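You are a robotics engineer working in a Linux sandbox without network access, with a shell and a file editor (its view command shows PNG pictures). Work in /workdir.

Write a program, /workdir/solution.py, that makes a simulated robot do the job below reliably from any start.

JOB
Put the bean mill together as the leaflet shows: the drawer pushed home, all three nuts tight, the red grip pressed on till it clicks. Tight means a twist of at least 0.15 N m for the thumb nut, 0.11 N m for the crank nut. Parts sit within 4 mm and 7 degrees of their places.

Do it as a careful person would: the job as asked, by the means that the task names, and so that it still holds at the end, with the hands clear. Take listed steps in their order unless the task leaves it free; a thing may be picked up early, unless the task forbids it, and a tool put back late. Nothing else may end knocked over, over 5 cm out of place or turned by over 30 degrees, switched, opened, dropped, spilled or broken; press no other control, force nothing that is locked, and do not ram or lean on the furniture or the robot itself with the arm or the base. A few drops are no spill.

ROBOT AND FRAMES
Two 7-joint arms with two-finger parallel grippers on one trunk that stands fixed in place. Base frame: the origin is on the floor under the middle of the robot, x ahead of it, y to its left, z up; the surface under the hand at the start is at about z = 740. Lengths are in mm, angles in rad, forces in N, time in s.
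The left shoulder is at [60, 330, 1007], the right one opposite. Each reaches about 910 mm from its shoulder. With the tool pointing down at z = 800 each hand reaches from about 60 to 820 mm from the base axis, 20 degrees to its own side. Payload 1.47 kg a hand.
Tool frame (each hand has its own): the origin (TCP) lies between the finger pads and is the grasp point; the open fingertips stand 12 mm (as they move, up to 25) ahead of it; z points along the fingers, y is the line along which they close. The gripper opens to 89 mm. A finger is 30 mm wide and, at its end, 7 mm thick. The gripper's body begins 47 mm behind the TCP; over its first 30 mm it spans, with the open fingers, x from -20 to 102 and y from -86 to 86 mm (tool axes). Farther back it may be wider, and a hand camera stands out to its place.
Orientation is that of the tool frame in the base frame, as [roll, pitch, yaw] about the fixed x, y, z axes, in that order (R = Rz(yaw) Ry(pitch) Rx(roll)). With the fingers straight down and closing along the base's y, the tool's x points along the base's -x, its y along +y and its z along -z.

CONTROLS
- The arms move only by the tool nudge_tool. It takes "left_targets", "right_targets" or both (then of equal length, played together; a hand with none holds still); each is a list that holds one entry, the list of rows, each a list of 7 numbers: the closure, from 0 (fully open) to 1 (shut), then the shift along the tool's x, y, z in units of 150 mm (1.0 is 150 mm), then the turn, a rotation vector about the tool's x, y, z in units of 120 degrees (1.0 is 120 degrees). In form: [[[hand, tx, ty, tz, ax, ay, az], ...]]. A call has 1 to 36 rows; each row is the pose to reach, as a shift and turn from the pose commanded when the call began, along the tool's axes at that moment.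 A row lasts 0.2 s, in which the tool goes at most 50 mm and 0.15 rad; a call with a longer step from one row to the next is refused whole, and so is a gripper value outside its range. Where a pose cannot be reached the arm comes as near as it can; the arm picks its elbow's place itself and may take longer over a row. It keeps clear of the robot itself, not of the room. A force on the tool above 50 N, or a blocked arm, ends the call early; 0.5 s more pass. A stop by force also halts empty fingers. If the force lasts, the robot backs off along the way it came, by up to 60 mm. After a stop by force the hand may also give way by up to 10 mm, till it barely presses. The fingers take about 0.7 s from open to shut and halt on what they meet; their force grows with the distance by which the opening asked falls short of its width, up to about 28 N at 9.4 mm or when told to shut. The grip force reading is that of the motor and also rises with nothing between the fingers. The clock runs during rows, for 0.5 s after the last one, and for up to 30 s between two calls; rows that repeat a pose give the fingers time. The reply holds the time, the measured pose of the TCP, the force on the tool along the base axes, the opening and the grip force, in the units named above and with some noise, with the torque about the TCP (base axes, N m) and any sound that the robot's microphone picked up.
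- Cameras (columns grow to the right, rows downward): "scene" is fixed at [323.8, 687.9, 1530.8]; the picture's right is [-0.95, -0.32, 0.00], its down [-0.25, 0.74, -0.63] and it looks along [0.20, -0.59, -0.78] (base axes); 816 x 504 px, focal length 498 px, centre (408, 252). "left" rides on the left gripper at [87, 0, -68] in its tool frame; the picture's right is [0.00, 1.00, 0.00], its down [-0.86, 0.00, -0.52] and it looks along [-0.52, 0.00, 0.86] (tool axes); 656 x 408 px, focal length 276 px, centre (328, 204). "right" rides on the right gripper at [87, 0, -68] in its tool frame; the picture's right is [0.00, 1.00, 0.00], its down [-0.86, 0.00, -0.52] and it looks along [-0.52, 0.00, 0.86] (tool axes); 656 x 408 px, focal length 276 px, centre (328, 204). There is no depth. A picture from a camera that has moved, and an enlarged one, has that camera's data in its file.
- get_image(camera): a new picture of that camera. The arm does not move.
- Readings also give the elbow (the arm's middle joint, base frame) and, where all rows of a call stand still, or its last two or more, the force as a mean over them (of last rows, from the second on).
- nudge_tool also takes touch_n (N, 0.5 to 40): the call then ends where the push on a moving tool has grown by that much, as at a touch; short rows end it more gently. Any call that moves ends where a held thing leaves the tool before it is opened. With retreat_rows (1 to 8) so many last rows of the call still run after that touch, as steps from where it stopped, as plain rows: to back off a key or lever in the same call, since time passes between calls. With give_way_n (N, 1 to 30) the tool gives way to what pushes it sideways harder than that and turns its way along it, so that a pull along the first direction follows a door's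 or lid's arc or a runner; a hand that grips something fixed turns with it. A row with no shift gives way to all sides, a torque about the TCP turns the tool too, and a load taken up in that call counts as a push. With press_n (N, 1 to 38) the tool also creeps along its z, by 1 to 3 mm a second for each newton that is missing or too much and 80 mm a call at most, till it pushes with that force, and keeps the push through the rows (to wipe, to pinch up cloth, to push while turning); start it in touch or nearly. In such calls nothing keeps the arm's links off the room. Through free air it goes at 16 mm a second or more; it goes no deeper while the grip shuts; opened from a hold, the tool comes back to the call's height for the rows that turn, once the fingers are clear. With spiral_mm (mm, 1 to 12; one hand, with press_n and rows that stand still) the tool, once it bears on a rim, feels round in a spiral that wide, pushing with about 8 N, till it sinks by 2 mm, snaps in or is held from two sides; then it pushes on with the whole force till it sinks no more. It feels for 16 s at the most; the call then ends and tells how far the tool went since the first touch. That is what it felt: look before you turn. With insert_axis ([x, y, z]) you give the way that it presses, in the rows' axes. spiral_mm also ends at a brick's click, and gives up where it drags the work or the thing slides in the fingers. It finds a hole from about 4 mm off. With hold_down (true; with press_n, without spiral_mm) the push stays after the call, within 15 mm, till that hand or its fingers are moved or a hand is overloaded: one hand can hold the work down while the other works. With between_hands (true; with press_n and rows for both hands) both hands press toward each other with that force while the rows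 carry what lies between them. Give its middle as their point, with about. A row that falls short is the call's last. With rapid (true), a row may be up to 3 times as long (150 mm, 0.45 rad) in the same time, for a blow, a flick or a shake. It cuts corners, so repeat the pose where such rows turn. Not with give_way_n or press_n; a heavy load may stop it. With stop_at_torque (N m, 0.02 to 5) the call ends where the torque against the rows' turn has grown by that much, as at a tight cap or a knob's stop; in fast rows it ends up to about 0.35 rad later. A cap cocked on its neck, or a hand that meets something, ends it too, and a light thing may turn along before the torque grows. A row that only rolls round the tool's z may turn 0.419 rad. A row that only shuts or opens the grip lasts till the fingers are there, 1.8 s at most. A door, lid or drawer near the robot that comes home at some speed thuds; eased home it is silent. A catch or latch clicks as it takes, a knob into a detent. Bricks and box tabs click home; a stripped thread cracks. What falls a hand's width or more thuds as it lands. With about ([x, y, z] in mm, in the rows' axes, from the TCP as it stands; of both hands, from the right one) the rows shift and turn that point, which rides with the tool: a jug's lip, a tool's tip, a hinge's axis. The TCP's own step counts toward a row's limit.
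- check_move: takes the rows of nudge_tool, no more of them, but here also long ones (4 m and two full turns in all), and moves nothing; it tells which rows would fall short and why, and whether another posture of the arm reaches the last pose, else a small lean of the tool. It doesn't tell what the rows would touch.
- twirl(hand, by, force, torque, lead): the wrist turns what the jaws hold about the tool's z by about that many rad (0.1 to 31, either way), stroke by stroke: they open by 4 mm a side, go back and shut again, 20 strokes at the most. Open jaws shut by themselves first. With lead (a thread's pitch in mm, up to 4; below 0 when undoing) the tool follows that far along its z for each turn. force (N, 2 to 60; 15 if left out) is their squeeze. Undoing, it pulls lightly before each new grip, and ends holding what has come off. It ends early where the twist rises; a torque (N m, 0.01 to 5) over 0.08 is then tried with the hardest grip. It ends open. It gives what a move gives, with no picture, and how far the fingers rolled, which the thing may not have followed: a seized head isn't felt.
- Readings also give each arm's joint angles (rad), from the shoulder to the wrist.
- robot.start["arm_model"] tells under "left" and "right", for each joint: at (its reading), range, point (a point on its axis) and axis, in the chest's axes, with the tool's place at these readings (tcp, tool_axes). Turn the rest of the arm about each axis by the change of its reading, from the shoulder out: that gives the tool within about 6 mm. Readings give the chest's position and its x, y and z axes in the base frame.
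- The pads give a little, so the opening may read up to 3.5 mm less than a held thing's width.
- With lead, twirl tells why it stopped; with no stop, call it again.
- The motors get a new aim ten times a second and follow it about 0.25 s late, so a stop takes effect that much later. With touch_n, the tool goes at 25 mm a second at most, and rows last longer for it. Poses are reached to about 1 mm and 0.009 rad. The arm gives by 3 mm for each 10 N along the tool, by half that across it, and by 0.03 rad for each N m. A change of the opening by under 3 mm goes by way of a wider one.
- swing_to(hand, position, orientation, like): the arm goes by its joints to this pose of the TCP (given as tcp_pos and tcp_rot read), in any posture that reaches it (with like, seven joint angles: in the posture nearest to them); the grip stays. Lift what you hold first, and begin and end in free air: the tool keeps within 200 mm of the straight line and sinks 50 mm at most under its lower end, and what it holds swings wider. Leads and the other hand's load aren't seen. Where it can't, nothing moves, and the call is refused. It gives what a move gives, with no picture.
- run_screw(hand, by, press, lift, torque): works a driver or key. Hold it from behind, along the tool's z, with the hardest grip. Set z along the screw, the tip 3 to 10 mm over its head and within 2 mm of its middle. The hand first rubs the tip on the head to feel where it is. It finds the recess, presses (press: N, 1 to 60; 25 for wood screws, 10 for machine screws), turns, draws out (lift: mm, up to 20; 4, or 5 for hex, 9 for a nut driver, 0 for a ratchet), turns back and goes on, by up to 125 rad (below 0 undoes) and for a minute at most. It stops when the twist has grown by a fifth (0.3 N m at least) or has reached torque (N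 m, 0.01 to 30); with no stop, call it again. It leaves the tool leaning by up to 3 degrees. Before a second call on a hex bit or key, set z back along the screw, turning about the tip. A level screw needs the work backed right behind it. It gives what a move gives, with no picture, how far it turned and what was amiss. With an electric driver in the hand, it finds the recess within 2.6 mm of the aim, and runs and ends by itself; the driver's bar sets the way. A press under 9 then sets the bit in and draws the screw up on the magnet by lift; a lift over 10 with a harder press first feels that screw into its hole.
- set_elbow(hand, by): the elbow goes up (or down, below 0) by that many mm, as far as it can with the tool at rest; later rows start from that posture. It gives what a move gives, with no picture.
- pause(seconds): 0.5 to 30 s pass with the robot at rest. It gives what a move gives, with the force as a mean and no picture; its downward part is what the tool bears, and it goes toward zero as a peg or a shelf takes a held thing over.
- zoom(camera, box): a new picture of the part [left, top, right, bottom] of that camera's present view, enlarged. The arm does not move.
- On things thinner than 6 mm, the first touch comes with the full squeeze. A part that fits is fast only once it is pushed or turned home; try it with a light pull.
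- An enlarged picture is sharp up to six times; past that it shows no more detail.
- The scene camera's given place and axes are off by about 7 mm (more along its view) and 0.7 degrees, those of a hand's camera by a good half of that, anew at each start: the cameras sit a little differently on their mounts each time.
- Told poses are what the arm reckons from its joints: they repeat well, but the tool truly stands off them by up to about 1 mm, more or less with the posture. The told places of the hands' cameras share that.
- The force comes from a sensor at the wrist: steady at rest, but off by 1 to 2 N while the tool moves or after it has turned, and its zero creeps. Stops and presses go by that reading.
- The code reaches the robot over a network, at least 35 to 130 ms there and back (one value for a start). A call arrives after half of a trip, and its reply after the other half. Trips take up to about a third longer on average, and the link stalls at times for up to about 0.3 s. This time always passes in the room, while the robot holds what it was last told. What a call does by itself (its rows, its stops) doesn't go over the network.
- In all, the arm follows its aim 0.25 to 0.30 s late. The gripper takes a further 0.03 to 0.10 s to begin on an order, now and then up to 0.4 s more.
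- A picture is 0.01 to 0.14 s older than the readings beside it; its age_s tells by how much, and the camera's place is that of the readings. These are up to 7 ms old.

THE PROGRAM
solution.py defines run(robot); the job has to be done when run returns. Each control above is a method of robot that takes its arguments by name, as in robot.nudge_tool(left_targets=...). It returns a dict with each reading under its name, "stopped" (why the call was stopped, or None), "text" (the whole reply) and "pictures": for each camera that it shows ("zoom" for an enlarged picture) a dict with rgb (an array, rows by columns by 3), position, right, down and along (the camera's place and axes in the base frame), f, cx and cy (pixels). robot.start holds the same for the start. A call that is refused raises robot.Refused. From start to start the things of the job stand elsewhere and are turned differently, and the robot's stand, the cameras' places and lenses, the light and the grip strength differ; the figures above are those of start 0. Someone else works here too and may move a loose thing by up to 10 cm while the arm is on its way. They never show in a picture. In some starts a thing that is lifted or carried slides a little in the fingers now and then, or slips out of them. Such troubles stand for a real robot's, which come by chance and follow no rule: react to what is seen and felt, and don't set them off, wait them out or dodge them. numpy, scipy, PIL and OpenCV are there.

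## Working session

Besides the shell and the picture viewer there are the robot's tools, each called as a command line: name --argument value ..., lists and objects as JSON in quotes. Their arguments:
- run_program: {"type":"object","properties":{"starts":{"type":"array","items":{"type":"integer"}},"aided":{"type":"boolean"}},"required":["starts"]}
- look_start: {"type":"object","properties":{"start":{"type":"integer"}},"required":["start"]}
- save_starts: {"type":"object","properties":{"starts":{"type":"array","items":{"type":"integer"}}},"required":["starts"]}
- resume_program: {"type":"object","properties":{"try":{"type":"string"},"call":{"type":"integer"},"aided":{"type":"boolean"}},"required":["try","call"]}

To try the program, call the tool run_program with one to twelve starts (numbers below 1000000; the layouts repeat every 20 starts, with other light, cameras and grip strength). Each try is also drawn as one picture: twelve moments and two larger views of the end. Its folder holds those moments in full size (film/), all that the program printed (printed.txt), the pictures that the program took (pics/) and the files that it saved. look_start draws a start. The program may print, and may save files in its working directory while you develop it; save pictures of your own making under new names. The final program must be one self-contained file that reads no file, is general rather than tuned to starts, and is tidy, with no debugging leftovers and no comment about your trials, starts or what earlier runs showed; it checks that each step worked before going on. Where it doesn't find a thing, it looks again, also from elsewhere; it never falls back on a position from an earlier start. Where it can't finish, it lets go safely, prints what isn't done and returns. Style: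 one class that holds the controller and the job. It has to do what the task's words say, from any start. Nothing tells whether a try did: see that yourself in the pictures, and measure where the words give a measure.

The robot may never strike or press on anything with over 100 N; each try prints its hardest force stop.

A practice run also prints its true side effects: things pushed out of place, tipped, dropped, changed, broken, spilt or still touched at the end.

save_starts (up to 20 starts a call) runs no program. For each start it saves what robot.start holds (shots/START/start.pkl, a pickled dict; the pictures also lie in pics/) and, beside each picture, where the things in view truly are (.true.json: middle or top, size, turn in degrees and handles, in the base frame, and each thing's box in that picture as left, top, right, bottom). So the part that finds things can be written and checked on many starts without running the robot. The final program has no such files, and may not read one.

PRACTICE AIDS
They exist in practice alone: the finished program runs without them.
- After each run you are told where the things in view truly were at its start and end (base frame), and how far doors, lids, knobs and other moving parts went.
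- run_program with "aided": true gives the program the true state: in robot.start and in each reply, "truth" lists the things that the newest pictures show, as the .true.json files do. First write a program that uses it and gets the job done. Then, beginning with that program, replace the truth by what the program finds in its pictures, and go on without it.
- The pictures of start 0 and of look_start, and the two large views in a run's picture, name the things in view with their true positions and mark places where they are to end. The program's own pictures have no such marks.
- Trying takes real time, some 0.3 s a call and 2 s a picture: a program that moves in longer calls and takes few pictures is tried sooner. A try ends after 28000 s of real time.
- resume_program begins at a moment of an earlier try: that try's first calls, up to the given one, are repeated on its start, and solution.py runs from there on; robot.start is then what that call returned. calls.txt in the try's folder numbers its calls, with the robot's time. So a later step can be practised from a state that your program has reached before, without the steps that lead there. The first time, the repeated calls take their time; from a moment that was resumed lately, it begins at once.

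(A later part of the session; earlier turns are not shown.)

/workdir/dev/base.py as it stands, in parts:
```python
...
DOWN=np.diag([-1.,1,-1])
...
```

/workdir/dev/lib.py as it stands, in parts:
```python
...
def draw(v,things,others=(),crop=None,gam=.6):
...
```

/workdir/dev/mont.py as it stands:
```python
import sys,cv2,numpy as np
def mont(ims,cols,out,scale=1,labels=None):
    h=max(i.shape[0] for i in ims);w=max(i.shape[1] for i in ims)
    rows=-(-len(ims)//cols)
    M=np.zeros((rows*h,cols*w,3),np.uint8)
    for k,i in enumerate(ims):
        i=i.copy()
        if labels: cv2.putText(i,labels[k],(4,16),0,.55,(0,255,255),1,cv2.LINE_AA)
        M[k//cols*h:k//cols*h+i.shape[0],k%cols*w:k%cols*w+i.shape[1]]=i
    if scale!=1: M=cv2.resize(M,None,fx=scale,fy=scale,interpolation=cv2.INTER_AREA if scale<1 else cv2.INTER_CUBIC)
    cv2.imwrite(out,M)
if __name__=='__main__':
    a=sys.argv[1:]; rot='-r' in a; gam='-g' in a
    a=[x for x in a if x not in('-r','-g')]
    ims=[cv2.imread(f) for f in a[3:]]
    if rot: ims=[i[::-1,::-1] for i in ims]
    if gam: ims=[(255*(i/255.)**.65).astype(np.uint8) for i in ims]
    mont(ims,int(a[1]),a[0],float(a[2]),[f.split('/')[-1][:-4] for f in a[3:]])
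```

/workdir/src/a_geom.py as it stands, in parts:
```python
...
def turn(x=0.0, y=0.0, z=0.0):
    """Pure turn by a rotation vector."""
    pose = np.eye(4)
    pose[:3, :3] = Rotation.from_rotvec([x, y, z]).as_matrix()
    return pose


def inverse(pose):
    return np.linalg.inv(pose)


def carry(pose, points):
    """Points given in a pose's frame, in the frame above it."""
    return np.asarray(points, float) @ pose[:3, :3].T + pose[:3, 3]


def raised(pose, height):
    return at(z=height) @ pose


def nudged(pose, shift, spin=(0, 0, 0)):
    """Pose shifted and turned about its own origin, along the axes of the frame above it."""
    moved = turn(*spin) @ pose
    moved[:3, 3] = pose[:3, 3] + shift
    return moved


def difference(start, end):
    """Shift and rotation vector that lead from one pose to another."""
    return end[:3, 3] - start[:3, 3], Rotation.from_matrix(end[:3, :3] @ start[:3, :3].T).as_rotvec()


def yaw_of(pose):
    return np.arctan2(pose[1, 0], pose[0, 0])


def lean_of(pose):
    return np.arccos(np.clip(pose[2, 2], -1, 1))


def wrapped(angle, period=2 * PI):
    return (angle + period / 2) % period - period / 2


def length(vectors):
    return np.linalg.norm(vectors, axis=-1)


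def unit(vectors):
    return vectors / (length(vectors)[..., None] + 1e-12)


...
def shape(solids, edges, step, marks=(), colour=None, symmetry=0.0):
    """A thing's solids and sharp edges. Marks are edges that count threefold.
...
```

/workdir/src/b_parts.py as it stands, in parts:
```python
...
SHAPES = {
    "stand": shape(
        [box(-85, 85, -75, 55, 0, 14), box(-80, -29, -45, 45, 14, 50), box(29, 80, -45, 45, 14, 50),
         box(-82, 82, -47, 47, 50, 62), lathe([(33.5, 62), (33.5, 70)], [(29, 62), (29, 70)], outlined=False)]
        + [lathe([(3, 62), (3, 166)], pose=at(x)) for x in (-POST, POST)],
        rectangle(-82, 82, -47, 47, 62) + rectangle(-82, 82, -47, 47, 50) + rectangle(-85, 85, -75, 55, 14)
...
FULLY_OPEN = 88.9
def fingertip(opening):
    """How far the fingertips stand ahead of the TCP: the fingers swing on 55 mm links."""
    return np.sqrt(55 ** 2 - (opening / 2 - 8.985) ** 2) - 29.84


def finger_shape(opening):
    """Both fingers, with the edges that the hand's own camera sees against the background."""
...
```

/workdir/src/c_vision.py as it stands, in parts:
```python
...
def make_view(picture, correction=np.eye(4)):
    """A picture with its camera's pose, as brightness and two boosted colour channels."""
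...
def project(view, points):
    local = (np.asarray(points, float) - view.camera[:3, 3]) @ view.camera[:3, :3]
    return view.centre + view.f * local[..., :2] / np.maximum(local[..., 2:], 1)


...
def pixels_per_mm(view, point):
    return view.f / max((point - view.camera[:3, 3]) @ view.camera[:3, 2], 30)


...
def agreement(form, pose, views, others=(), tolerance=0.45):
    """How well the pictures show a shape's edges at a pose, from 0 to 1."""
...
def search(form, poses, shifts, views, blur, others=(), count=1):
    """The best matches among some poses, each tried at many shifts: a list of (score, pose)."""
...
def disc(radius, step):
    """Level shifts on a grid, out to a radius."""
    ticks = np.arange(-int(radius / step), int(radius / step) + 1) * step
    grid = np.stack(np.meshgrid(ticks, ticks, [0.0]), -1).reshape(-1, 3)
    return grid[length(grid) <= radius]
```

View /workdir/pics/m.png

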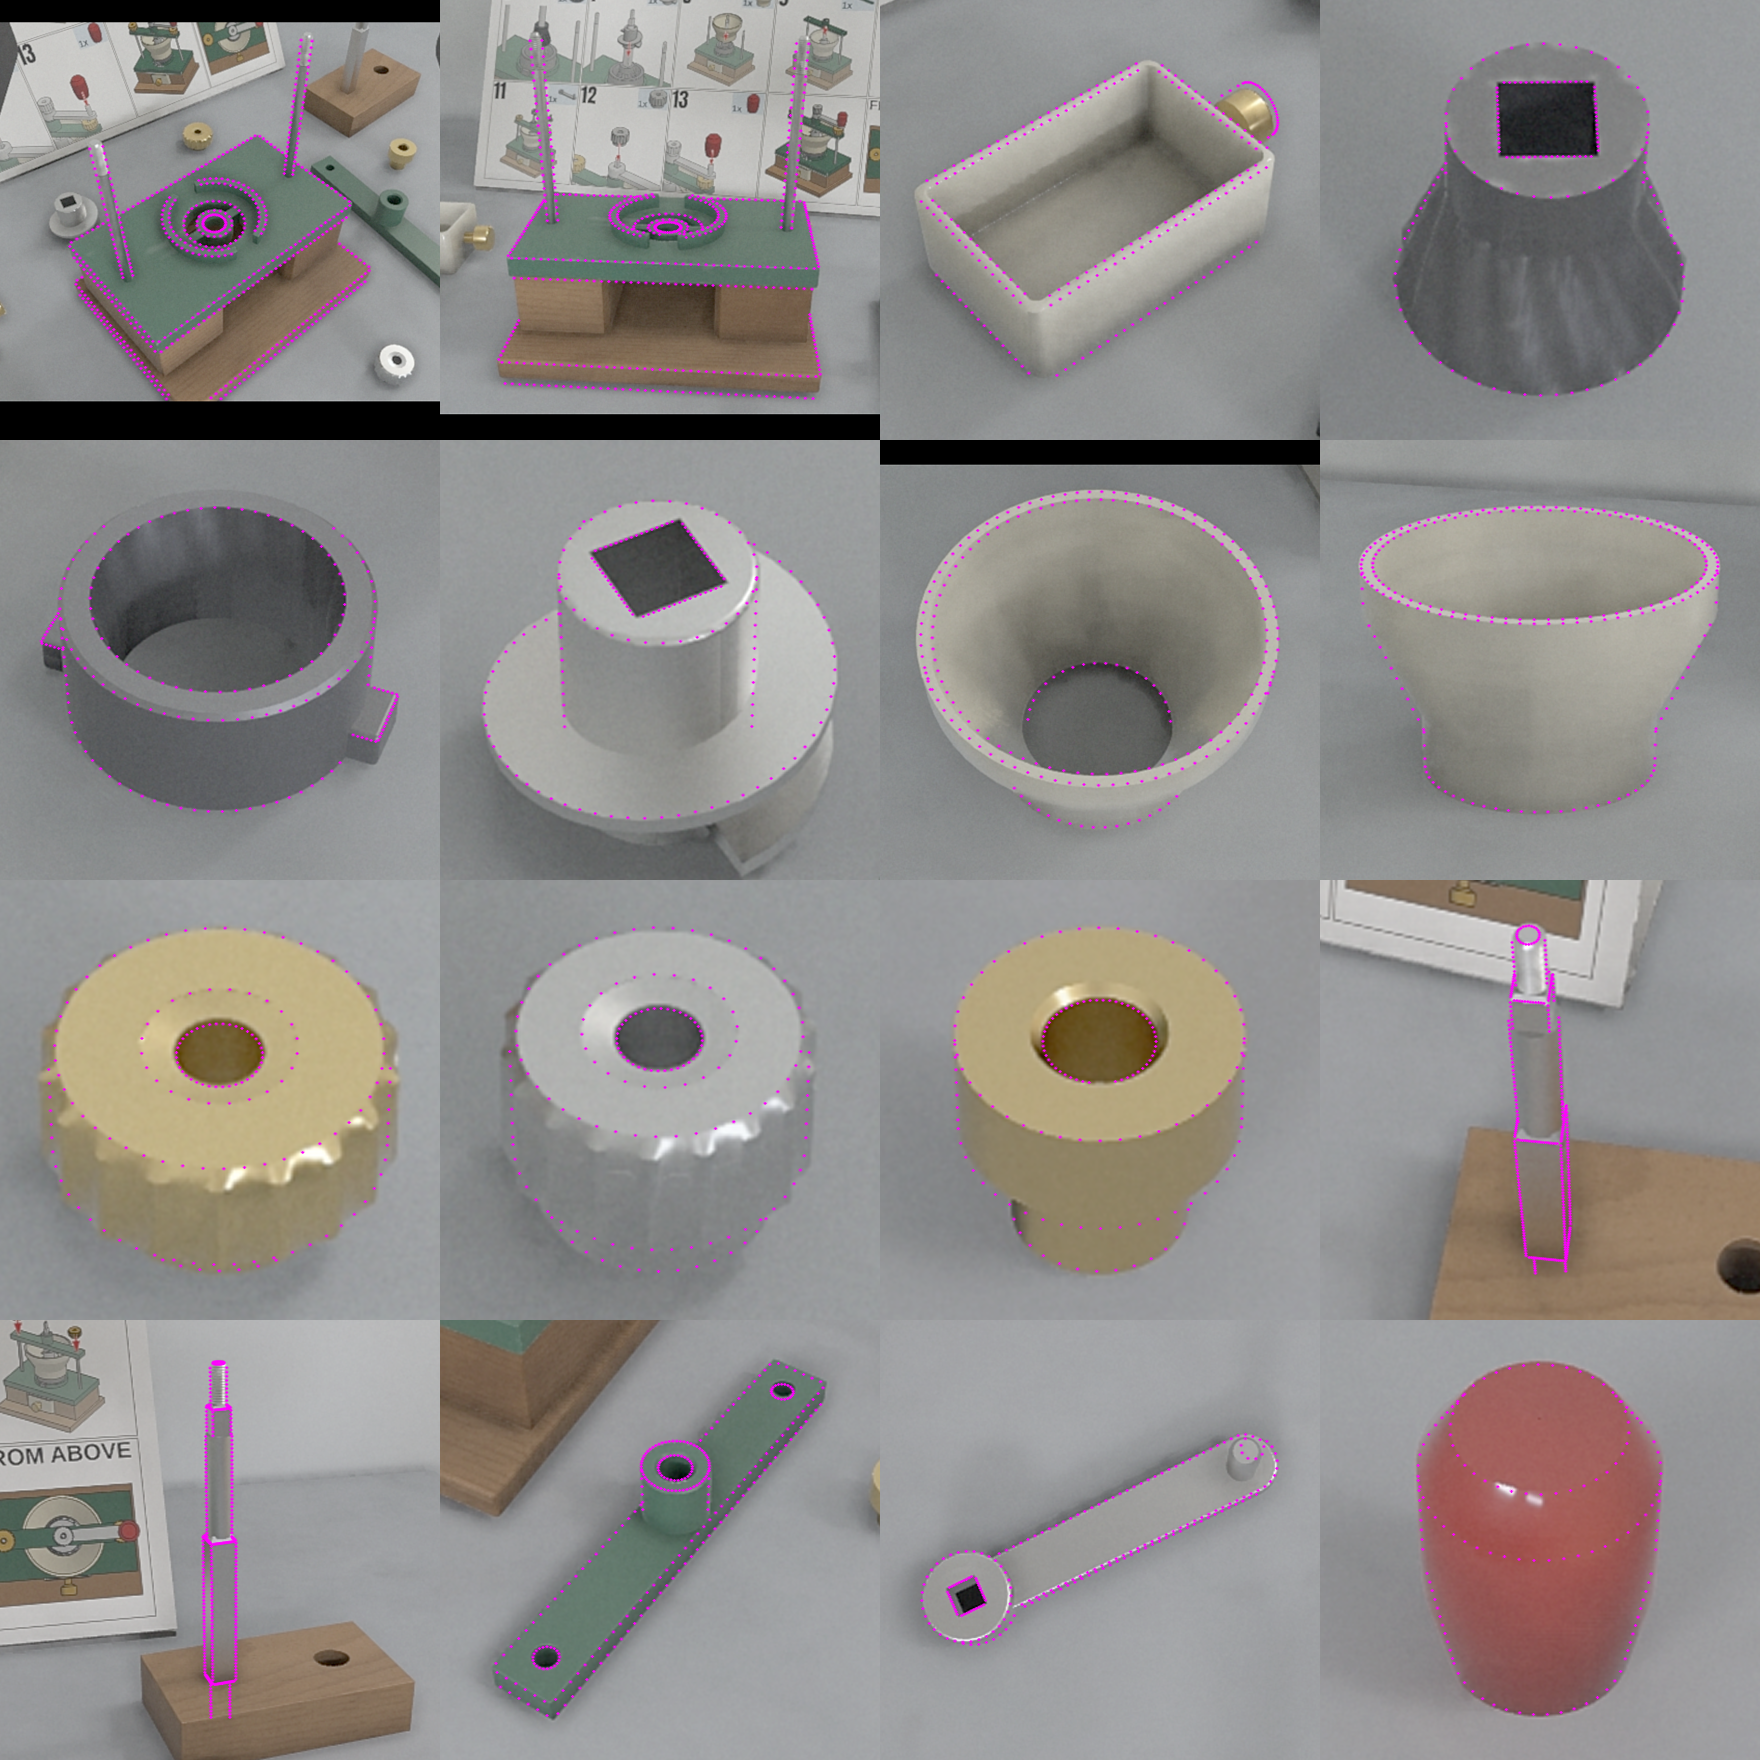

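```bash
cd /workdir; cat > src/d_arm.py <<'E'
# ----------------------------------------------------------------------------------- kinematics

def make_arm(model, chest):
    tool = at(*model["tcp"])
    tool[:3, :3] = Rotation.from_matrix(np.transpose(model["tool_axes"])).as_matrix()
    return SimpleNamespace(rest=np.array(model["at"]), limits=np.array(model["range"]), tool=chest @ tool,
                           points=carry(chest, model["point"]), axes=unit(np.array(model["axis"]) @ chest[:3, :3].T))


def forward(arm, joints):
    """Tool poses and Jacobians for rows of joint angles."""
    poses, axes, points = np.tile(np.eye(4), (len(joints), 1, 1)), [], []
    for axis, point, angles in zip(arm.axes, arm.points, (joints - arm.rest).T):
        axes.append(poses[:, :3, :3] @ axis)
        points.append(poses[:, :3, :3] @ point + poses[:, :3, 3])
        link = np.tile(np.eye(4), (len(joints), 1, 1))
        link[:, :3, :3] = Rotation.from_rotvec(angles[:, None] * axis).as_matrix()
        link[:, :3, 3] = point - link[:, :3, :3] @ point
        poses = poses @ link
    poses, axes, points = poses @ arm.tool, np.stack(axes, 1), np.stack(points, 1)
    return poses, np.concatenate([np.cross(axes, poses[:, None, :3, 3] - points), 200 * axes], 2).swapaxes(1, 2)


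def postures(arm, poses):
    """Elbow-up joint angles for tool poses, and the slack (rad) of each: below 0 it is out of reach."""
    poses = np.asarray(poses)
    out = poses[:, :2, 3] - 200 * poses[:, :2, 2] - arm.points[0, :2]
    joints = np.tile([0, 0.2, 0, 1.9, 0, 1.0, 0], (len(poses), 1))
    joints[:, 0] = np.arctan2(out[:, 1], out[:, 0]) * arm.axes[0, 2]
    for _ in range(30):
        now, jacobians = forward(arm, joints)
        slide = poses[:, :3, 3] - now[:, :3, 3]
        error = np.c_[slide, 200 * np.cross(now[:, :3, 2], poses[:, :3, 2])]
        tipping = np.eye(3) - now[:, :3, 2, None] * now[:, None, :3, 2]
        jacobians[:, 3:] = tipping @ jacobians[:, 3:]
        jacobians[:, :, 2] = 0
        flipped = jacobians.swapaxes(1, 2)
        step = np.linalg.solve(flipped @ jacobians + 200 * np.eye(7), flipped @ error[..., None])[..., 0]
        joints += step / np.maximum(1, np.abs(step).max(1, keepdims=True) / 0.4)
    roll = np.arctan2((poses[:, :3, 0] * now[:, :3, 1]).sum(1), (poses[:, :3, 0] * now[:, :3, 0]).sum(1))
    joints[:, 6] = wrapped(joints[:, 6] + roll * np.sign(arm.axes[6] @ arm.tool[:3, 2]))
    spare = np.minimum(joints - arm.limits[:, 0] - (0.2, 0.2, 0, 0.75, 0.2, 0.2, 0.45),
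                       arm.limits[:, 1] - joints - (0.2, 0.2, 0, 0.15, 0.2, 0.2, 0.45))
    return joints, np.where(length(error) < 3, spare.min(1), -1.0)


E
cd dev; python3 - <<'E'
from lib import *
d=pickle.load(open('../shots/0/start.pkl','rb'))
for h in HANDS:
    arm=make_arm(d['arm_model'][h],at(0,0,1007));y=arm.points[0,1]
    P=[at(60+r,y,z,PI)@DOWN for z in(770,980) for r in(200,250,300,400,500,600,650,680,700,720)]
    t=time.time();q,s=postures(arm,P);print(time.time()-t)
    if h=='left':
        for p,a,b in zip(P,q,s): print(p[:3,3],a,round(b,2))
    q,s=postures(arm,[at(500,0,800,a)@DOWN@turn(y=t) for t in(0,.5) for a in(0,1.5,3,4.5)]);print(np.c_[q,s])
E
```

```text
0.008367061614990234
[260. 330. 770.] [-0.   -0.52  0.    3.19 -0.    0.47 -0.  ] -0.18
[310. 330. 770.] [-0.   -0.28  0.    3.02 -0.    0.39 -0.  ] -0.01
[360. 330. 770.] [-0.   -0.1   0.    2.85 -0.    0.39 -0.  ] 0.15
[460. 330. 770.] [-0.    0.17  0.    2.51 -0.    0.47 -0.  ] 0.5
[560. 330. 770.] [-0.    0.41  0.    2.12 -0.    0.6  -0.  ] 0.88
[660. 330. 770.] [-0.    0.68  0.    1.67 -0.    0.79 -0.  ] 0.97
[710. 330. 770.] [-0.    0.85  0.    1.37 -0.    0.92 -0.  ] 0.68
[740. 330. 770.] [-0.    0.97  0.    1.15 -0.    1.02 -0.  ] 0.45
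[760. 330. 770.] [-0.    1.08  0.    0.96 -0.    1.11 -0.  ] 0.26
[780. 330. 770.] [-0.    1.25  0.    0.64 -0.    1.25 -0.  ] -0.05
[260. 330. 980.] [-0.   -1.04  0.    2.76 -0.    1.42 -0.  ] 0.25
[310. 330. 980.] [-0.   -0.81  0.    2.66 -0.    1.29 -0.  ] 0.35
[360. 330. 980.] [-0.   -0.6   0.    2.54 -0.    1.2  -0.  ] 0.46
[460. 330. 980.] [-0.   -0.24  0.    2.25 -0.    1.13 -0.  ] 0.75
[560. 330. 980.] [-0.    0.09  0.    1.89 -0.    1.16 -0.  ] 1.12
[660. 330. 980.] [-0.    0.44  0.    1.41 -0.    1.29 -0.  ] 0.71
[710. 330. 980.] [-0.    0.67  0.    1.05 -0.    1.41 -0.  ] 0.36
[740. 330. 980.] [-0.    0.89  0.    0.68 -0.    1.57 -0.  ] -0.02
[760. 330. 980.] [-0.    1.11  0.    0.3  -0.    1.71  0.  ] -1.0
[780. 330. 980.] [-0.    1.12  0.    0.3  -0.    1.69  0.  ] -1.0
[[ 0.64  0.48  0.    1.9  -0.    0.76 -2.5   0.11]
 [ 0.64  0.48  0.    1.9  -0.    0.76 -1.    1.11]
 [ 0.64  0.48  0.    1.9  -0.    0.76  0.5   1.11]
 [ 0.64  0.48  0.    1.9  -0.    0.76  2.    0.6 ]
 [ 0.54  0.82  0.    1.32  0.25  1.44 -2.69 -0.09]
 [ 0.54  0.42  0.    2.07  0.88  0.59 -1.83  0.77]
 [ 0.63  0.37  0.    2.2  -1.09  0.25  1.51  0.81]
 [ 0.8   0.68  0.    1.58 -0.44  1.21  2.39  0.22]]
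0.008103370666503906
[[ 0.64  0.48  0.    1.9  -0.    0.76 -2.5   0.11]
 [ 0.64  0.48  0.    1.9  -0.    0.76  2.29  0.32]
 [ 0.64  0.48  0.    1.9  -0.    0.76  0.79  1.11]
 [ 0.64  0.48  0.    1.9  -0.    0.76 -0.71  1.11]
 [ 0.54  0.82  0.    1.32  0.25  1.44 -2.69 -0.09]
 [ 0.78  0.76  0.    1.43 -0.33  1.35  2.56  0.05]
 [ 0.7   0.39  0.    2.14 -0.98  0.45  1.71  0.87]
 [ 0.6   0.38  0.    2.16  1.01  0.4  -1.66  0.85]]
```

```bash
cd /workdir; cat >> src/b_parts.py <<'E'
def hand_gap(pose, opening, cloud):
    """Least distance between a hand and a cloud of points, counted up to 40 mm."""
    tip, face = fingertip(opening), opening / 2
    boxes = np.array([
        (-16, 16, face, face + 6, tip - 39, tip), (-8, 8, face + 6, face + 13, tip - 45, tip - 8),
        (-16, 16, face + 2, face + 17, -47, tip - 38), (-11, 11, face + 10, face + 32, -60, tip - 46),
        (-7, 7, face + 28, 53 + 0.42 * opening, -90, tip - 56), (-24, 29, -1, 53, -80, -47),
        (-38, 38, -1, 53, -290, -80), (72, 110, -1, 14, -102, -64), (30, 80, -1, 6, -130, -85),
        (-58, -30, -1, 20, -122, -79)], np.float32)
    local = ((cloud - pose[:3, 3]) @ pose[:3, :3]).astype(np.float32)
    local[:, 1] = np.abs(local[:, 1])
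    local = local[((local > (-98, -1, -330)) & (local < (150, 130, tip + 40))).all(1), None]
    outside = np.maximum(np.maximum(boxes[:, 0::2] - local, local - boxes[:, 1::2]), 0)
    return float(np.sqrt(np.einsum("ijk,ijk->ij", outside, outside).min(initial=1600)))


E
cat > src/e_ctl.py <<'E'
# ------------------------------------------------------------------------------- the controller

class BeanMill:
    """Controls the robot through the job.

    A step that goes wrong raises RuntimeError; the step is then begun again from a fresh look.
    """

    def __init__(self, robot):
        start = robot.start
        chest = at(*start["chest position"])
        chest[:3, :3] = np.transpose(start["chest axes"])
        self.robot = robot
        self.state = dict(start)
        self.arms = {hand: make_arm(start["arm_model"][hand], chest) for hand in HANDS}
        self.told_mount = {hand: inverse(self.tool(hand)) @ make_view(start["pictures"][hand]).camera
                           for hand in HANDS}
        self.correction = {hand: np.eye(4) for hand in HANDS}
        self.asked = {hand: FULLY_OPEN for hand in HANDS}
        self.held = {hand: None for hand in HANDS}
        self.things = []
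        self.table = 740.0

    # ---------------------------------------------------------------------- readings and moves

    def call(self, control, **arguments):
        try:
            reply = getattr(self.robot, control)(**arguments)
        except self.robot.Refused as refusal:
            raise RuntimeError(f"{control} was refused: {refusal}") from None
        self.state.update(reply)
        return reply

    def tool(self, hand):
        pose = at(*self.state[f"{hand}_tcp_pos"])
        pose[:3, :3] = Rotation.from_euler("xyz", self.state[f"{hand}_tcp_rot"]).as_matrix()
        return pose

    def width(self, hand):
        return self.state[f"{hand}_gripper_width"]

    def force(self, hand):
        return np.array(self.state[f"{hand}_wrist_force"])

    def slack(self, hand, poses):
        return postures(self.arms[hand], poses)[1]

    def play(self, hand, poses, **options):
        """One call that takes the tool through poses, a row for each."""
        now = inverse(self.tool(hand))
        closure = float(np.clip(1 - self.asked[hand] / FULLY_OPEN, 0, 1))
        rows = []
        for pose in poses:
            shift, spin = difference(np.eye(4), now @ pose)
            rows.append([closure, *(shift / 150).tolist(), *(spin / np.radians(120)).tolist()])
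        return self.call("nudge_tool", **{f"{hand}_targets": [rows]}, **options)

    def follow(self, hand, corners, step=40.0, **options):
        """Moves through poses in straight pieces, in as few calls as fit; ends at the first stop."""
        rows, last = [], self.tool(hand)
        for corner in corners:
            shift, spin = difference(last, corner)
            count = int(max(length(shift) / step, length(spin) / 0.13)) + 1
            rows += [nudged(last, shift * k / count, spin * k / count) for k in range(1, count + 1)]
            last = corner
        while True:
            turned = np.array([length(difference(self.tool(hand), row)[1]) for row in rows[:36]])
            count = np.argmax(np.r_[turned, PI] > 2.4)
            reply = self.play(hand, rows[:count], **options)
            rows = rows[count:]
            if not rows or reply["stopped"] or "out of reach" in reply["text"]:
                return reply

    def shift(self, hand, vector, step=40.0, **options):
        return self.follow(hand, [nudged(self.tool(hand), vector)], step, **options)

    def open_to(self, hand, opening, rows=1):
        self.asked[hand] = opening
        return self.play(hand, [self.tool(hand)] * rows)

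    def settle(self, hand, goal, spot=(0, 0, 0)):
        """Corrects the tool's pose until a spot that rides on it is where the goal puts it."""
        for _ in range(4):
            now = self.tool(hand)
            miss = carry(goal, spot) - carry(now, spot)
            if length(miss[:2]) < 0.35 and abs(miss[2]) < 0.6:
                return
            self.play(hand, [nudged(now, miss * 0.8)] * 2)

    def cloud(self, without=()):
        """Points on everything that stands on the table."""
        standing = [thing for thing in self.things
                    if all(thing is not other for other in (*without, *self.held.values()))]
        return np.vstack([np.zeros((1, 3))] + [carry(thing.pose, thing.shape.cloud) for thing in standing])

    def crossing(self, hand, start, goal):
        """Level way between two tool poses, round the shoulder and within the wrist's range."""
        shoulder = self.arms[hand].points[0, :2]
        nearest = min(280, length(start[:2, 3] - shoulder), length(goal[:2, 3] - shoulder))
        x, y, z, w = Rotation.from_matrix(goal[:3, :3] @ start[:3, :3].T).as_quat()
        short, ways = wrapped(2 * np.arctan2(z, w)), []
        for swing in (short, short - np.copysign(2 * PI, short)):
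            shift, tipping = difference(start, nudged(goal, 0, (0, 0, -swing)))
            count = int(max(length(shift) / 30, (abs(swing) + length(tipping)) / 0.125)) + 1
            way = [nudged(nudged(start, shift * s, tipping * s), 0, (0, 0, swing * s))
                   for s in np.linspace(0, 1, count + 1)]
            for pose in way:
                out = pose[:2, 3] - shoulder
                pose[:2, 3] = shoulder + out * max(1, nearest / length(out))
            ways.append((np.abs(np.diff(postures(self.arms[hand], way)[0][:, 6])).max() > 3, len(way), way))
        return min(ways, key=lambda entry: entry[:2])[2]

    def travel(self, hand, goal):
        """Goes up as far as needed, across, and down to a pose."""
        start, load, cloud = self.tool(hand), self.held[hand], self.cloud()
        tree, top = cKDTree(cloud), max(start[2, 3], goal[2, 3])
        way = self.crossing(hand, raised(start, top - start[2, 3]), raised(goal, top - goal[2, 3]))

        def gap(pose):
            own = hand_gap(pose, self.width(hand), cloud)
            if load is None:
                return own
            return min(own, tree.query(carry(pose @ load.grasp, load.shape.cloud), distance_upper_bound=40)[0].min())

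        lift = 0
        for pose in way:
            while gap(raised(pose, lift)) < 16:
                lift += 8
        reply = self.follow(hand, [raised(pose, lift) for pose in way] + [goal], 32 if load else 45)
        if reply["stopped"] or length(self.tool(hand)[:3, 3] - goal[:3, 3]) > 5:
            raise RuntimeError(f"the {hand} hand did not get where it was sent")

    # --------------------------------------------------------------------------------- looking

    def camera_at(self, hand, tool):
        """The whole view that a hand's camera has from a tool pose, without a picture."""
        picture = self.robot.start["pictures"][hand]
        return SimpleNamespace(camera=tool @ self.told_mount[hand] @ self.correction[hand], f=picture["f"],
                               centre=np.array([picture["cx"], picture["cy"]]),
                               size=np.array(picture["rgb"].shape[1::-1]))

    def look(self, hand, points=None, margin=10.0):
        """Takes a picture, enlarged to some points and a margin round them."""
        if points is None:
            picture = self.call("get_image", camera=hand)["pictures"][hand]
        else:
            whole = self.camera_at(hand, self.tool(hand))
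            pixels = np.clip(project(whole, points), 0, whole.size)
            extent = np.ptp(pixels, axis=0) + 2 * margin * pixels_per_mm(whole, np.mean(points, axis=0))
            half = whole.size / 2 * np.clip((extent / whole.size).max(), 1 / 6, 1)
            middle = np.clip((pixels.min(0) + pixels.max(0)) / 2, half, whole.size - half)
            picture = self.call("zoom", camera=hand, box=np.r_[middle - half, middle + half].tolist())
            picture = picture["pictures"]["zoom"]
        view = make_view(picture, self.correction[hand])
        view.tool = self.tool(hand)
        view.fingers = [(finger_shape(self.width(hand)), view.tool)]
        return view

    def rest_pose(self, hand):
        shoulder = self.arms[hand].points[0]
        side = np.sign(shoulder[1])
        return at(shoulder[0] + 290, shoulder[1] + 110 * side, self.table + 340, PI) @ DOWN

    def unfold(self):
        """Moves both hands aside and up, into the elbow-up posture that all planning assumes."""
        for hand in HANDS:
            self.shift(hand, self.rest_pose(hand)[:3, 3] - self.tool(hand)[:3, 3])
        for hand in HANDS:
            self.swing(hand, self.rest_pose(hand))

    def swing(self, hand, goal):
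        self.call("swing_to", hand=hand, position=goal[:3, 3].tolist(),
                  orientation=Rotation.from_matrix(goal[:3, :3]).as_euler("xyz").tolist(),
                  like=postures(self.arms[hand], [goal])[0][0].tolist())

E
cat > dev/devtail.py <<'E'

# ---------------- development only
import pickle,time
np.set_printoptions(suppress=True,linewidth=200,precision=2)
def show(p): return f"{p[:3,3].round(1)} yaw {np.degrees(yaw_of(p)):.1f} lean {np.degrees(lean_of(p)):.1f}"
NAMES={'mill stand':('stand',(0,10)),'meal drawer':('drawer',(0,9.5)),'bearing bush':('bush',(0,0)),'mill spindle':('spindle',(0,0)),'cone burr':('cone burr',(0,0)),'ring burr':('ring burr',(0,0)),'feed auger':('auger',(0,0)),'bean hopper':('hopper',(0,0)),'bearing bridge':('bridge',(0,0)),'mill crank':('crank',(-37,0)),'thumb nut':('thumb nut',(0,0)),'crank nut':('crank nut',(0,0)),'crank grip':('grip',(0,0)),'spindle block':('block',(-24,0))}
def true_pose(t):
    n,o=NAMES[t['name']];return n,at(*t['centre'][:2],t['foot_top_z'][0],np.radians(t['yaw']))@at(*o)
E
cat > dev/collect.py <<'E'
def run(robot):
    m=BeanMill(robot);log=[];n=[0]
    call=m.call
    def c2(control,**a):
        r=call(control,**a);n[0]+=1
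        if 'out of reach' in r['text'] or r['stopped']: print([l for l in r['text'].split('\n') if 'reach' in l],r['stopped'])
        return r
    m.call=c2
    def shot(tag,h,*a):
        m.look(h,*a);log.append(dict(tag=tag,hand=h,n=n[0],tool=m.tool(h),width=m.width(h)))
    def go(h,p):
        m.travel(h,p);print(h,p[:3,3],np.array(m.state[h+'_joint angles'])-postures(m.arms[h],[p])[0][0])
    m.unfold()
    T=[true_pose(t) for t in robot.start['truth'] if t['name'] in NAMES]
    m.things=[SimpleNamespace(name=a,shape=SHAPES[a],pose=p) for a,p in T]
    for h,sg in(('left',1),('right',-1)):
        for i,(x,y) in enumerate(((350,50+sg*270),(570,50+sg*270),(570,50+sg*60),(350,50+sg*60))):
            go(h,at(x-39,y,1080,PI)@DOWN@turn(y=.543))
            shot('survey',h)
            for dx in(-100,100): shot('tile',h,[(x+dx-110,y,740),(x+dx+110,y,740)],0)
        go(h,at(560,sg*150,1050,PI)@DOWN)
        for w in(88.9,50,30):
            m.open_to(h,w);m.call('pause',seconds=.5)
            P=carry(m.tool(h),finger_shape(w).points);k=len(P)//2
            if w>80:
                shot('finger',h,P[:k],12);shot('finger',h,P[k:],12)
            else: shot('finger',h,P,12)
        sh=m.arms[h].points[0]
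        cand=sorted([t for t in m.things if t.name in('bush','cone burr','ring burr','grip','thumb nut','auger')],key=lambda t:abs(length(t.pose[:2,3]-sh[:2])-430)+max(0,t.pose[0,3]-430)+max(0,220-length(t.pose[:2,3]-m.things[0].pose[:2,3])))
        t=cand[0];az=np.arctan2(*(t.pose[:2,3]-sh[:2])[::-1])+PI
        for yaw in(-1.57,0,1.57):
            for off,z in((80,130),(0,200),(0,75)):
                p=at(*t.pose[:3,3],az+yaw)@at(off,0,z)@DOWN
                while hand_gap(p,30,m.cloud())<20: p=raised(p,15)
                go(h,p);m.call('pause',seconds=.5)
                shot(('cal',t.name,t.pose),h,carry(t.pose,t.shape.cloud),14)
        go(h,m.rest_pose(h))
    pickle.dump((log,robot.start['truth']),open('log.pkl','wb'))
E
cat > build.sh <<'E'
#!/bin/bash
# build.sh [dev file]: without argument the final program
cd /workdir
if [ -z "$1" ]; then cat src/[a-z]_*.py > solution.py; else cat src/[a-y]_*.py dev/devtail.py "$@" > solution.py; fi
python3 -m py_compile solution.py && wc -l solution.py; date
E
chmod +x build.sh; ./build.sh dev/collect.py; cd dev; python3 -c "
from lib import *
print(at(0,0,0,PI)@DOWN@turn(y=.543))"
```

```text
749 solution.py
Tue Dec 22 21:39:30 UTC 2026
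[[ 0.86 -0.    0.52  0.  ]
 [-0.   -1.   -0.    0.  ]
 [ 0.52  0.   -0.86  0.  ]
 [ 0.    0.    0.    1.  ]]
```

run_program --starts '[1,2]' --aided true

```text
start 1: the program ran to its end; ended at 139 s after 114 calls; force stops 0; side effects: none; picture: runs/009_start1/film.png
truly, at the start (base frame, mm): mill stand middle [539.0, 118.0, 823.0], turned -83.0 degrees; meal drawer middle [600.0, 310.0, 756.0], turned 5.0 degrees; bearing bush middle [560.0, -81.0, 750.0], turned 7.0 degrees; mill spindle middle [644.0, -92.0, 817.0], turned -83.0 degrees; cone burr middle [374.0, 292.0, 754.0], turned 60.0 degrees; ring burr middle [490.0, 286.0, 753.0], turned 124.0 degrees; feed auger middle [650.0, 183.0, 756.0], turned 173.0 degrees; bean hopper middle [699.0, 438.0, 769.0], turned -168.0 degrees; bearing bridge middle [516.0, -22.0, 755.0], turned -180.0 degrees; mill crank middle [516.0, -191.0, 752.0], turned -57.0 degrees; thumb nut middle [682.0, 49.0, 747.0], turned -146.0 degrees; thumb nut middle [384.0, 176.0, 747.0], turned -125.0 degrees; crank nut middle [422.0, 66.0, 748.0], turned -68.0 degrees; crank grip middle [410.0, -234.0, 757.0], turned -55.0 degrees; spindle block middle [647.0, -116.0, 752.0], turned -83.0 degrees; mill leaflet middle [826.0, 121.0, 873.0], turned -90.0 degrees
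truly, at the end (base frame, mm): mill stand middle [539.0, 118.0, 823.0], turned -83.0 degrees; meal drawer middle [600.0, 310.0, 756.0], turned 5.0 degrees; bearing bush middle [560.0, -81.0, 750.0], turned 7.0 degrees; mill spindle middle [644.0, -92.0, 817.0], turned -83.0 degrees; cone burr middle [374.0, 292.0, 754.0], turned 60.0 degrees; ring burr middle [490.0, 286.0, 753.0], turned 124.0 degrees; feed auger middle [650.0, 183.0, 756.0], turned 173.0 degrees; bean hopper middle [699.0, 438.0, 769.0], turned -168.0 degrees; bearing bridge middle [516.0, -22.0, 755.0], turned -180.0 degrees; mill crank middle [516.0, -191.0, 752.0], turned -57.0 degrees; thumb nut middle [384.0, 176.0, 747.0], turned -125.0 degrees; crank nut middle [422.0, 66.0, 748.0], turned -68.0 degrees; crank grip middle [410.0, -234.0, 757.0], turned -55.0 degrees; chilli dish middle [403.0, 540.0, 750.0], turned 90.0 degrees; sauce pot lid middle [403.0, 614.0, 745.0], turned 90.0 degrees; parcel tin middle [518.0, 630.0, 758.0], turned -91.0 degrees
left [ 311.  320. 1080.] [-0.29 -0.02  0.14 -0.01  0.26  0.03 -0.25]
left [ 531.  320. 1080.] [-0.35 -0.02  0.3  -0.01  0.23  0.02 -0.18]
left [ 531.  110. 1080.] [-0.92 -0.12  0.83  0.02  0.37 -0.05 -0.27]
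left [ 311.  110. 1080.] [-0.93 -0.25  0.62  0.02  0.78 -0.08 -0.66]
left [ 560.  150. 1050.] [-0.55  0.04  0.63 -0.01 -0.13  0.01  0.09]
left [498.06 365.59 870.  ] [-0.35  0.    0.35 -0.   -0.01 -0.    0.01]
left [490. 286. 940.] [-0.57 -0.01  0.55 -0.    0.07  0.   -0.04]
left [490. 286. 815.] [-0.53  0.02  0.53  0.   -0.12  0.01  0.09]
left [410.41 294.13 870.  ] [-0.62 -0.06  0.63 -0.    0.24  0.02 -0.19]
left [490. 286. 940.] [-0.66 -0.02  0.64 -0.    0.08  0.   -0.07]
left [490. 286. 815.] [-0.62  0.03  0.62 -0.   -0.15  0.01  0.11]
left [481.81 206.42 915.  ] [-0.76 -0.02  0.76  0.    0.04 -0.   -0.03]
left [490. 286. 940.] [-0.64 -0.02  0.62  0.    0.08 -0.   -0.06]
left [490. 286. 815.] [-0.61  0.03  0.6  -0.01 -0.14  0.02  0.1 ]
left [ 349.87  439.92 1080.  ] [-0.05 -0.    0.04  0.    0.02 -0.   -0.02]
right [ 311. -220. 1080.] [-0.8  -0.17  0.43 -0.    0.74  0.01 -0.67]
right [ 531. -220. 1080.] [-0.76 -0.11  0.67 -0.01  0.5   0.01 -0.36]
right [ 531.  -10. 1080.] [-1.6  -0.31  1.45  0.02  0.46 -0.07 -0.31]
right [ 311.  -10. 1080.] [-1.21 -0.41  0.88  0.03  0.86 -0.1  -0.7 ]
right [ 560. -150. 1050.] [-0.69  0.07  0.8  -0.01 -0.19  0.02  0.13]
right [ 388.75 -156.87  870.  ] [-1.   -0.15  0.99 -0.01  0.38  0.05 -0.3 ]
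right [ 410. -234.  940.] [-0.79 -0.12  0.72 -0.01  0.33  0.05 -0.28]
right [ 410. -234.  830.] [-0.91 -0.06  0.93 -0.01  0.23  0.03 -0.17]
right [ 332.86 -255.18  870.  ] [-0.41 -0.05  0.43 -0.    0.3   0.02 -0.24]
right [ 410. -234.  940.] [-0.48 -0.03  0.44 -0.01  0.18  0.01 -0.15]
right [ 410. -234.  830.] [-0.49 -0.02  0.5  -0.    0.1   0.01 -0.08]
right [ 431.12 -311.16  870.  ] [-0.15 -0.    0.15  0.    0.04  0.   -0.03]
right [ 410. -234.  940.] [-0.32 -0.02  0.3   0.    0.12  0.   -0.1 ]
right [ 410. -234.  830.] [-0.33 -0.01  0.33 -0.    0.07  0.01 -0.05]
right [ 350.13 -440.08 1080.  ] [-0.25 -0.01  0.18 -0.01  0.1   0.01 -0.11]

start 2: the program ran to its end; ended at 134 s after 116 calls; force stops 0; side effects: none; picture: runs/009_start2/film.png
truly, at the start (base frame, mm): mill stand middle [456.0, 96.0, 823.0], turned -1.0 degrees; meal drawer middle [273.0, 52.0, 756.0], turned 175.0 degrees; bearing bush middle [590.0, -232.0, 750.0], turned -70.0 degrees; mill spindle middle [548.0, -156.0, 817.0], turned -90.0 degrees; cone burr middle [319.0, 191.0, 754.0], turned 97.0 degrees; ring burr middle [417.0, 273.0, 753.0], turned -8.0 degrees; feed auger middle [725.0, 208.0, 756.0], turned 71.0 degrees; bean hopper middle [551.0, 296.0, 769.0], turned -83.0 degrees; bearing bridge middle [402.0, -38.0, 755.0], turned 170.0 degrees; mill crank middle [408.0, -194.0, 752.0], turned 35.0 degrees; thumb nut middle [533.0, -59.0, 747.0], turned 50.0 degrees; thumb nut middle [276.0, -37.0, 747.0], turned 57.0 degrees; crank nut middle [284.0, -188.0, 748.0], turned -176.0 degrees; crank grip middle [269.0, -137.0, 757.0], turned -10.0 degrees; spindle block middle [548.0, -180.0, 752.0], turned -90.0 degrees; mill leaflet middle [718.0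, -80.0, 873.0], turned -90.0 degrees
truly, at the end (base frame, mm): mill stand middle [456.0, 96.0, 823.0], turned -1.0 degrees; meal drawer middle [273.0, 52.0, 756.0], turned 175.0 degrees; bearing bush middle [590.0, -232.0, 750.0], turned -70.0 degrees; mill spindle middle [548.0, -156.0, 817.0], turned -90.0 degrees; cone burr middle [319.0, 191.0, 754.0], turned 97.0 degrees; ring burr middle [417.0, 273.0, 753.0], turned -8.0 degrees; feed auger middle [725.0, 208.0, 756.0], turned 71.0 degrees; bean hopper middle [551.0, 296.0, 769.0], turned -83.0 degrees; bearing bridge middle [402.0, -38.0, 755.0], turned 170.0 degrees; mill crank middle [408.0, -194.0, 752.0], turned 35.0 degrees; thumb nut middle [533.0, -59.0, 747.0], turned 50.0 degrees; thumb nut middle [319.0, -110.0, 747.0], turned 89.0 degrees; crank nut middle [284.0, -188.0, 748.0], turned -176.0 degrees; crank grip middle [269.0, -137.0, 757.0], turned -10.0 degrees; chilli dish middle [303.0, 440.0, 750.0], turned 90.0 degrees; sauce pot lid middle [303.0, 514.0, 745.0], turned 90.0 degrees
left [ 311.  320. 1080.] [-0.32 -0.03  0.15 -0.01  0.29  0.03 -0.27]
left [ 531.  320. 1080.] [-0.37 -0.02  0.33 -0.01  0.24  0.02 -0.18]
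left [ 531.  110. 1080.] [-0.96 -0.13  0.86  0.01  0.42 -0.04 -0.3 ]
left [ 311.  110. 1080.] [-0.95 -0.27  0.63  0.02  0.81 -0.07 -0.7 ]
left [ 560.  150. 1050.] [-0.59  0.04  0.67 -0.   -0.13  0.01  0.09]
left [344.9    3.66 870.  ] [-0.86  0.01  0.86 -0.   -0.03  0.01  0.02]
left [276. -37. 940.] [-1.02 -0.09  0.98 -0.01  0.2   0.02 -0.16]
left [276. -37. 815.] [-0.99  0.09  0.98 -0.01 -0.28  0.03  0.2 ]
left [235.4   31.93 870.  ] [-1.07 -0.27  1.06 -0.03  0.6   0.13 -0.46]
left [276. -37. 940.] [-1.31 -0.24  1.22 -0.02  0.38  0.07 -0.3 ]
left [276. -37. 815.] [-1.93 -0.43  1.94 -0.02  0.48  0.07 -0.35]
left [207.04 -77.55 870.  ] [-1.66 -0.65  1.56 -0.06  0.75  0.23 -0.55]
left [276. -37. 940.] [-1.47 -0.45  1.3  -0.03  0.6   0.16 -0.47]
left [276. -37. 815.] [-1.79 -0.67  1.77 -0.05  0.77  0.2  -0.56]
left [ 349.87  439.92 1080.  ] [ 0.08 -0.   -0.05 -0.   -0.03  0.    0.04]
right [ 311. -220. 1080.] [-0.79 -0.17  0.42 -0.    0.73  0.01 -0.67]
right [ 531. -220. 1080.] [-0.78 -0.12  0.68 -0.    0.51  0.01 -0.38]
right [ 531.  -10. 1080.] [-1.62 -0.32  1.46  0.02  0.48 -0.07 -0.33]
right [ 311.  -10. 1080.] [-1.22 -0.42  0.89  0.02  0.87 -0.1  -0.69]
right [ 560. -150. 1050.] [-0.71  0.07  0.82 -0.01 -0.19  0.02  0.13]
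right [211.55  10.39 870.  ] [-1.37 -0.52  1.31 -0.06  0.8   0.27 -0.61]
right [276. -37. 940.] [-1.19 -0.36  1.03 -0.04  0.62  0.19 -0.53]
right [276. -37. 815.] [-1.44 -0.42  1.48 -0.05  0.73  0.19 -0.54]
right [ 228.56 -101.41  870.  ] [-0.68 -0.14  0.71 -0.02  0.52  0.1  -0.41]
right [276. -37. 940.] [-0.84 -0.13  0.78 -0.02  0.35  0.06 -0.29]
right [276. -37. 815.] [-0.95 -0.05  0.97 -0.    0.18  0.01 -0.13]
right [340.38 -84.5  870.  ] [-0.53 -0.03  0.53 -0.    0.15  0.01 -0.11]
right [276. -37. 940.] [-0.66 -0.08  0.61 -0.01  0.26  0.03 -0.22]
right [276. -37. 815.] [-0.71 -0.02  0.73 -0.    0.1   0.   -0.08]
right [ 350.13 -440.08 1080.  ] [-0.27 -0.02  0.19  0.    0.1   0.01 -0.12]
```

```bash
cd /workdir; cat >> dev/lib.py <<'E'
def load_pic(run,n):
    f=glob.glob(f'{run}/pics/{n:03d}_*.png')[0];p=json.load(open(f[:-4]+'.json'));p['rgb']=cv2.imread(f)[...,::-1];return p
E
cd dev; cat > t2.py <<'E'
from lib import *
ims=[];S=[]
for run in sorted(glob.glob('../runs/009*')):
    log,truth=pickle.load(open(run+'/log.pkl','rb'))
    for h in HANDS:
        E=[e for e in log if e['hand']==h and e['tag']=='finger']
        for es in (E[:2],E[2:3],E[3:]):
            V=[make_view(load_pic(run,e['n'])) for e in es];T=es[0]['tool'];f=finger_shape(es[0]['width'])
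            cam=V[0].camera
            sh=disc(12,.5)@cam[:3,:3].T
            s,P=search(f,[nudged(T,cam[:3,2]*d) for d in np.arange(-14,14.1,1)],sh,V,.5)[0]
            P=fit(f,P,V,(5,5,5,.01,.01,.01),reach=1)
            C=inverse(cam)@T@inverse(P)@cam;a,b=difference(np.eye(4),C)
            print(run,h,es[0]['width'],round(s,2),round(agreement(f,P,V,tolerance=.1),2),a,b*1000)
            if run.endswith('1') and h=='left': ims+=[draw(v,[(f,P)],gam=.45) for v in V]
    if run.endswith('2'): S=[load_pic(run,e['n'])['rgb'][...,::-1].copy() for e in log if e['tag'] in('survey','tile')][6:15]
mont(ims,2,'../pics/m.png',1.2);mont(S,3,'../pics/m2.png',.75)
E
python3 t2.py
```

```text
Traceback (most recent call last):
  File "/workdir/dev/t2.py", line 8, in <module>
    V=[make_view(load_pic(run,e['n'])) for e in es];T=es[0]['tool'];f=finger_shape(es[0]['width'])
                 ~~~~~~~~^^^^^^^^^^^^
  File "/workdir/dev/lib.py", line 28, in load_pic
    f=glob.glob(f'{run}/pics/{n:03d}_*.png')[0];p=json.load(open(f[:-4]+'.json'));p['rgb']=cv2.imread(f)[...,::-1];return p
      ~~~~~~~~~~~~~~~~~~~~~~~~~~~~~~~~~~~~~~^^^
IndexError: list index out of range
```

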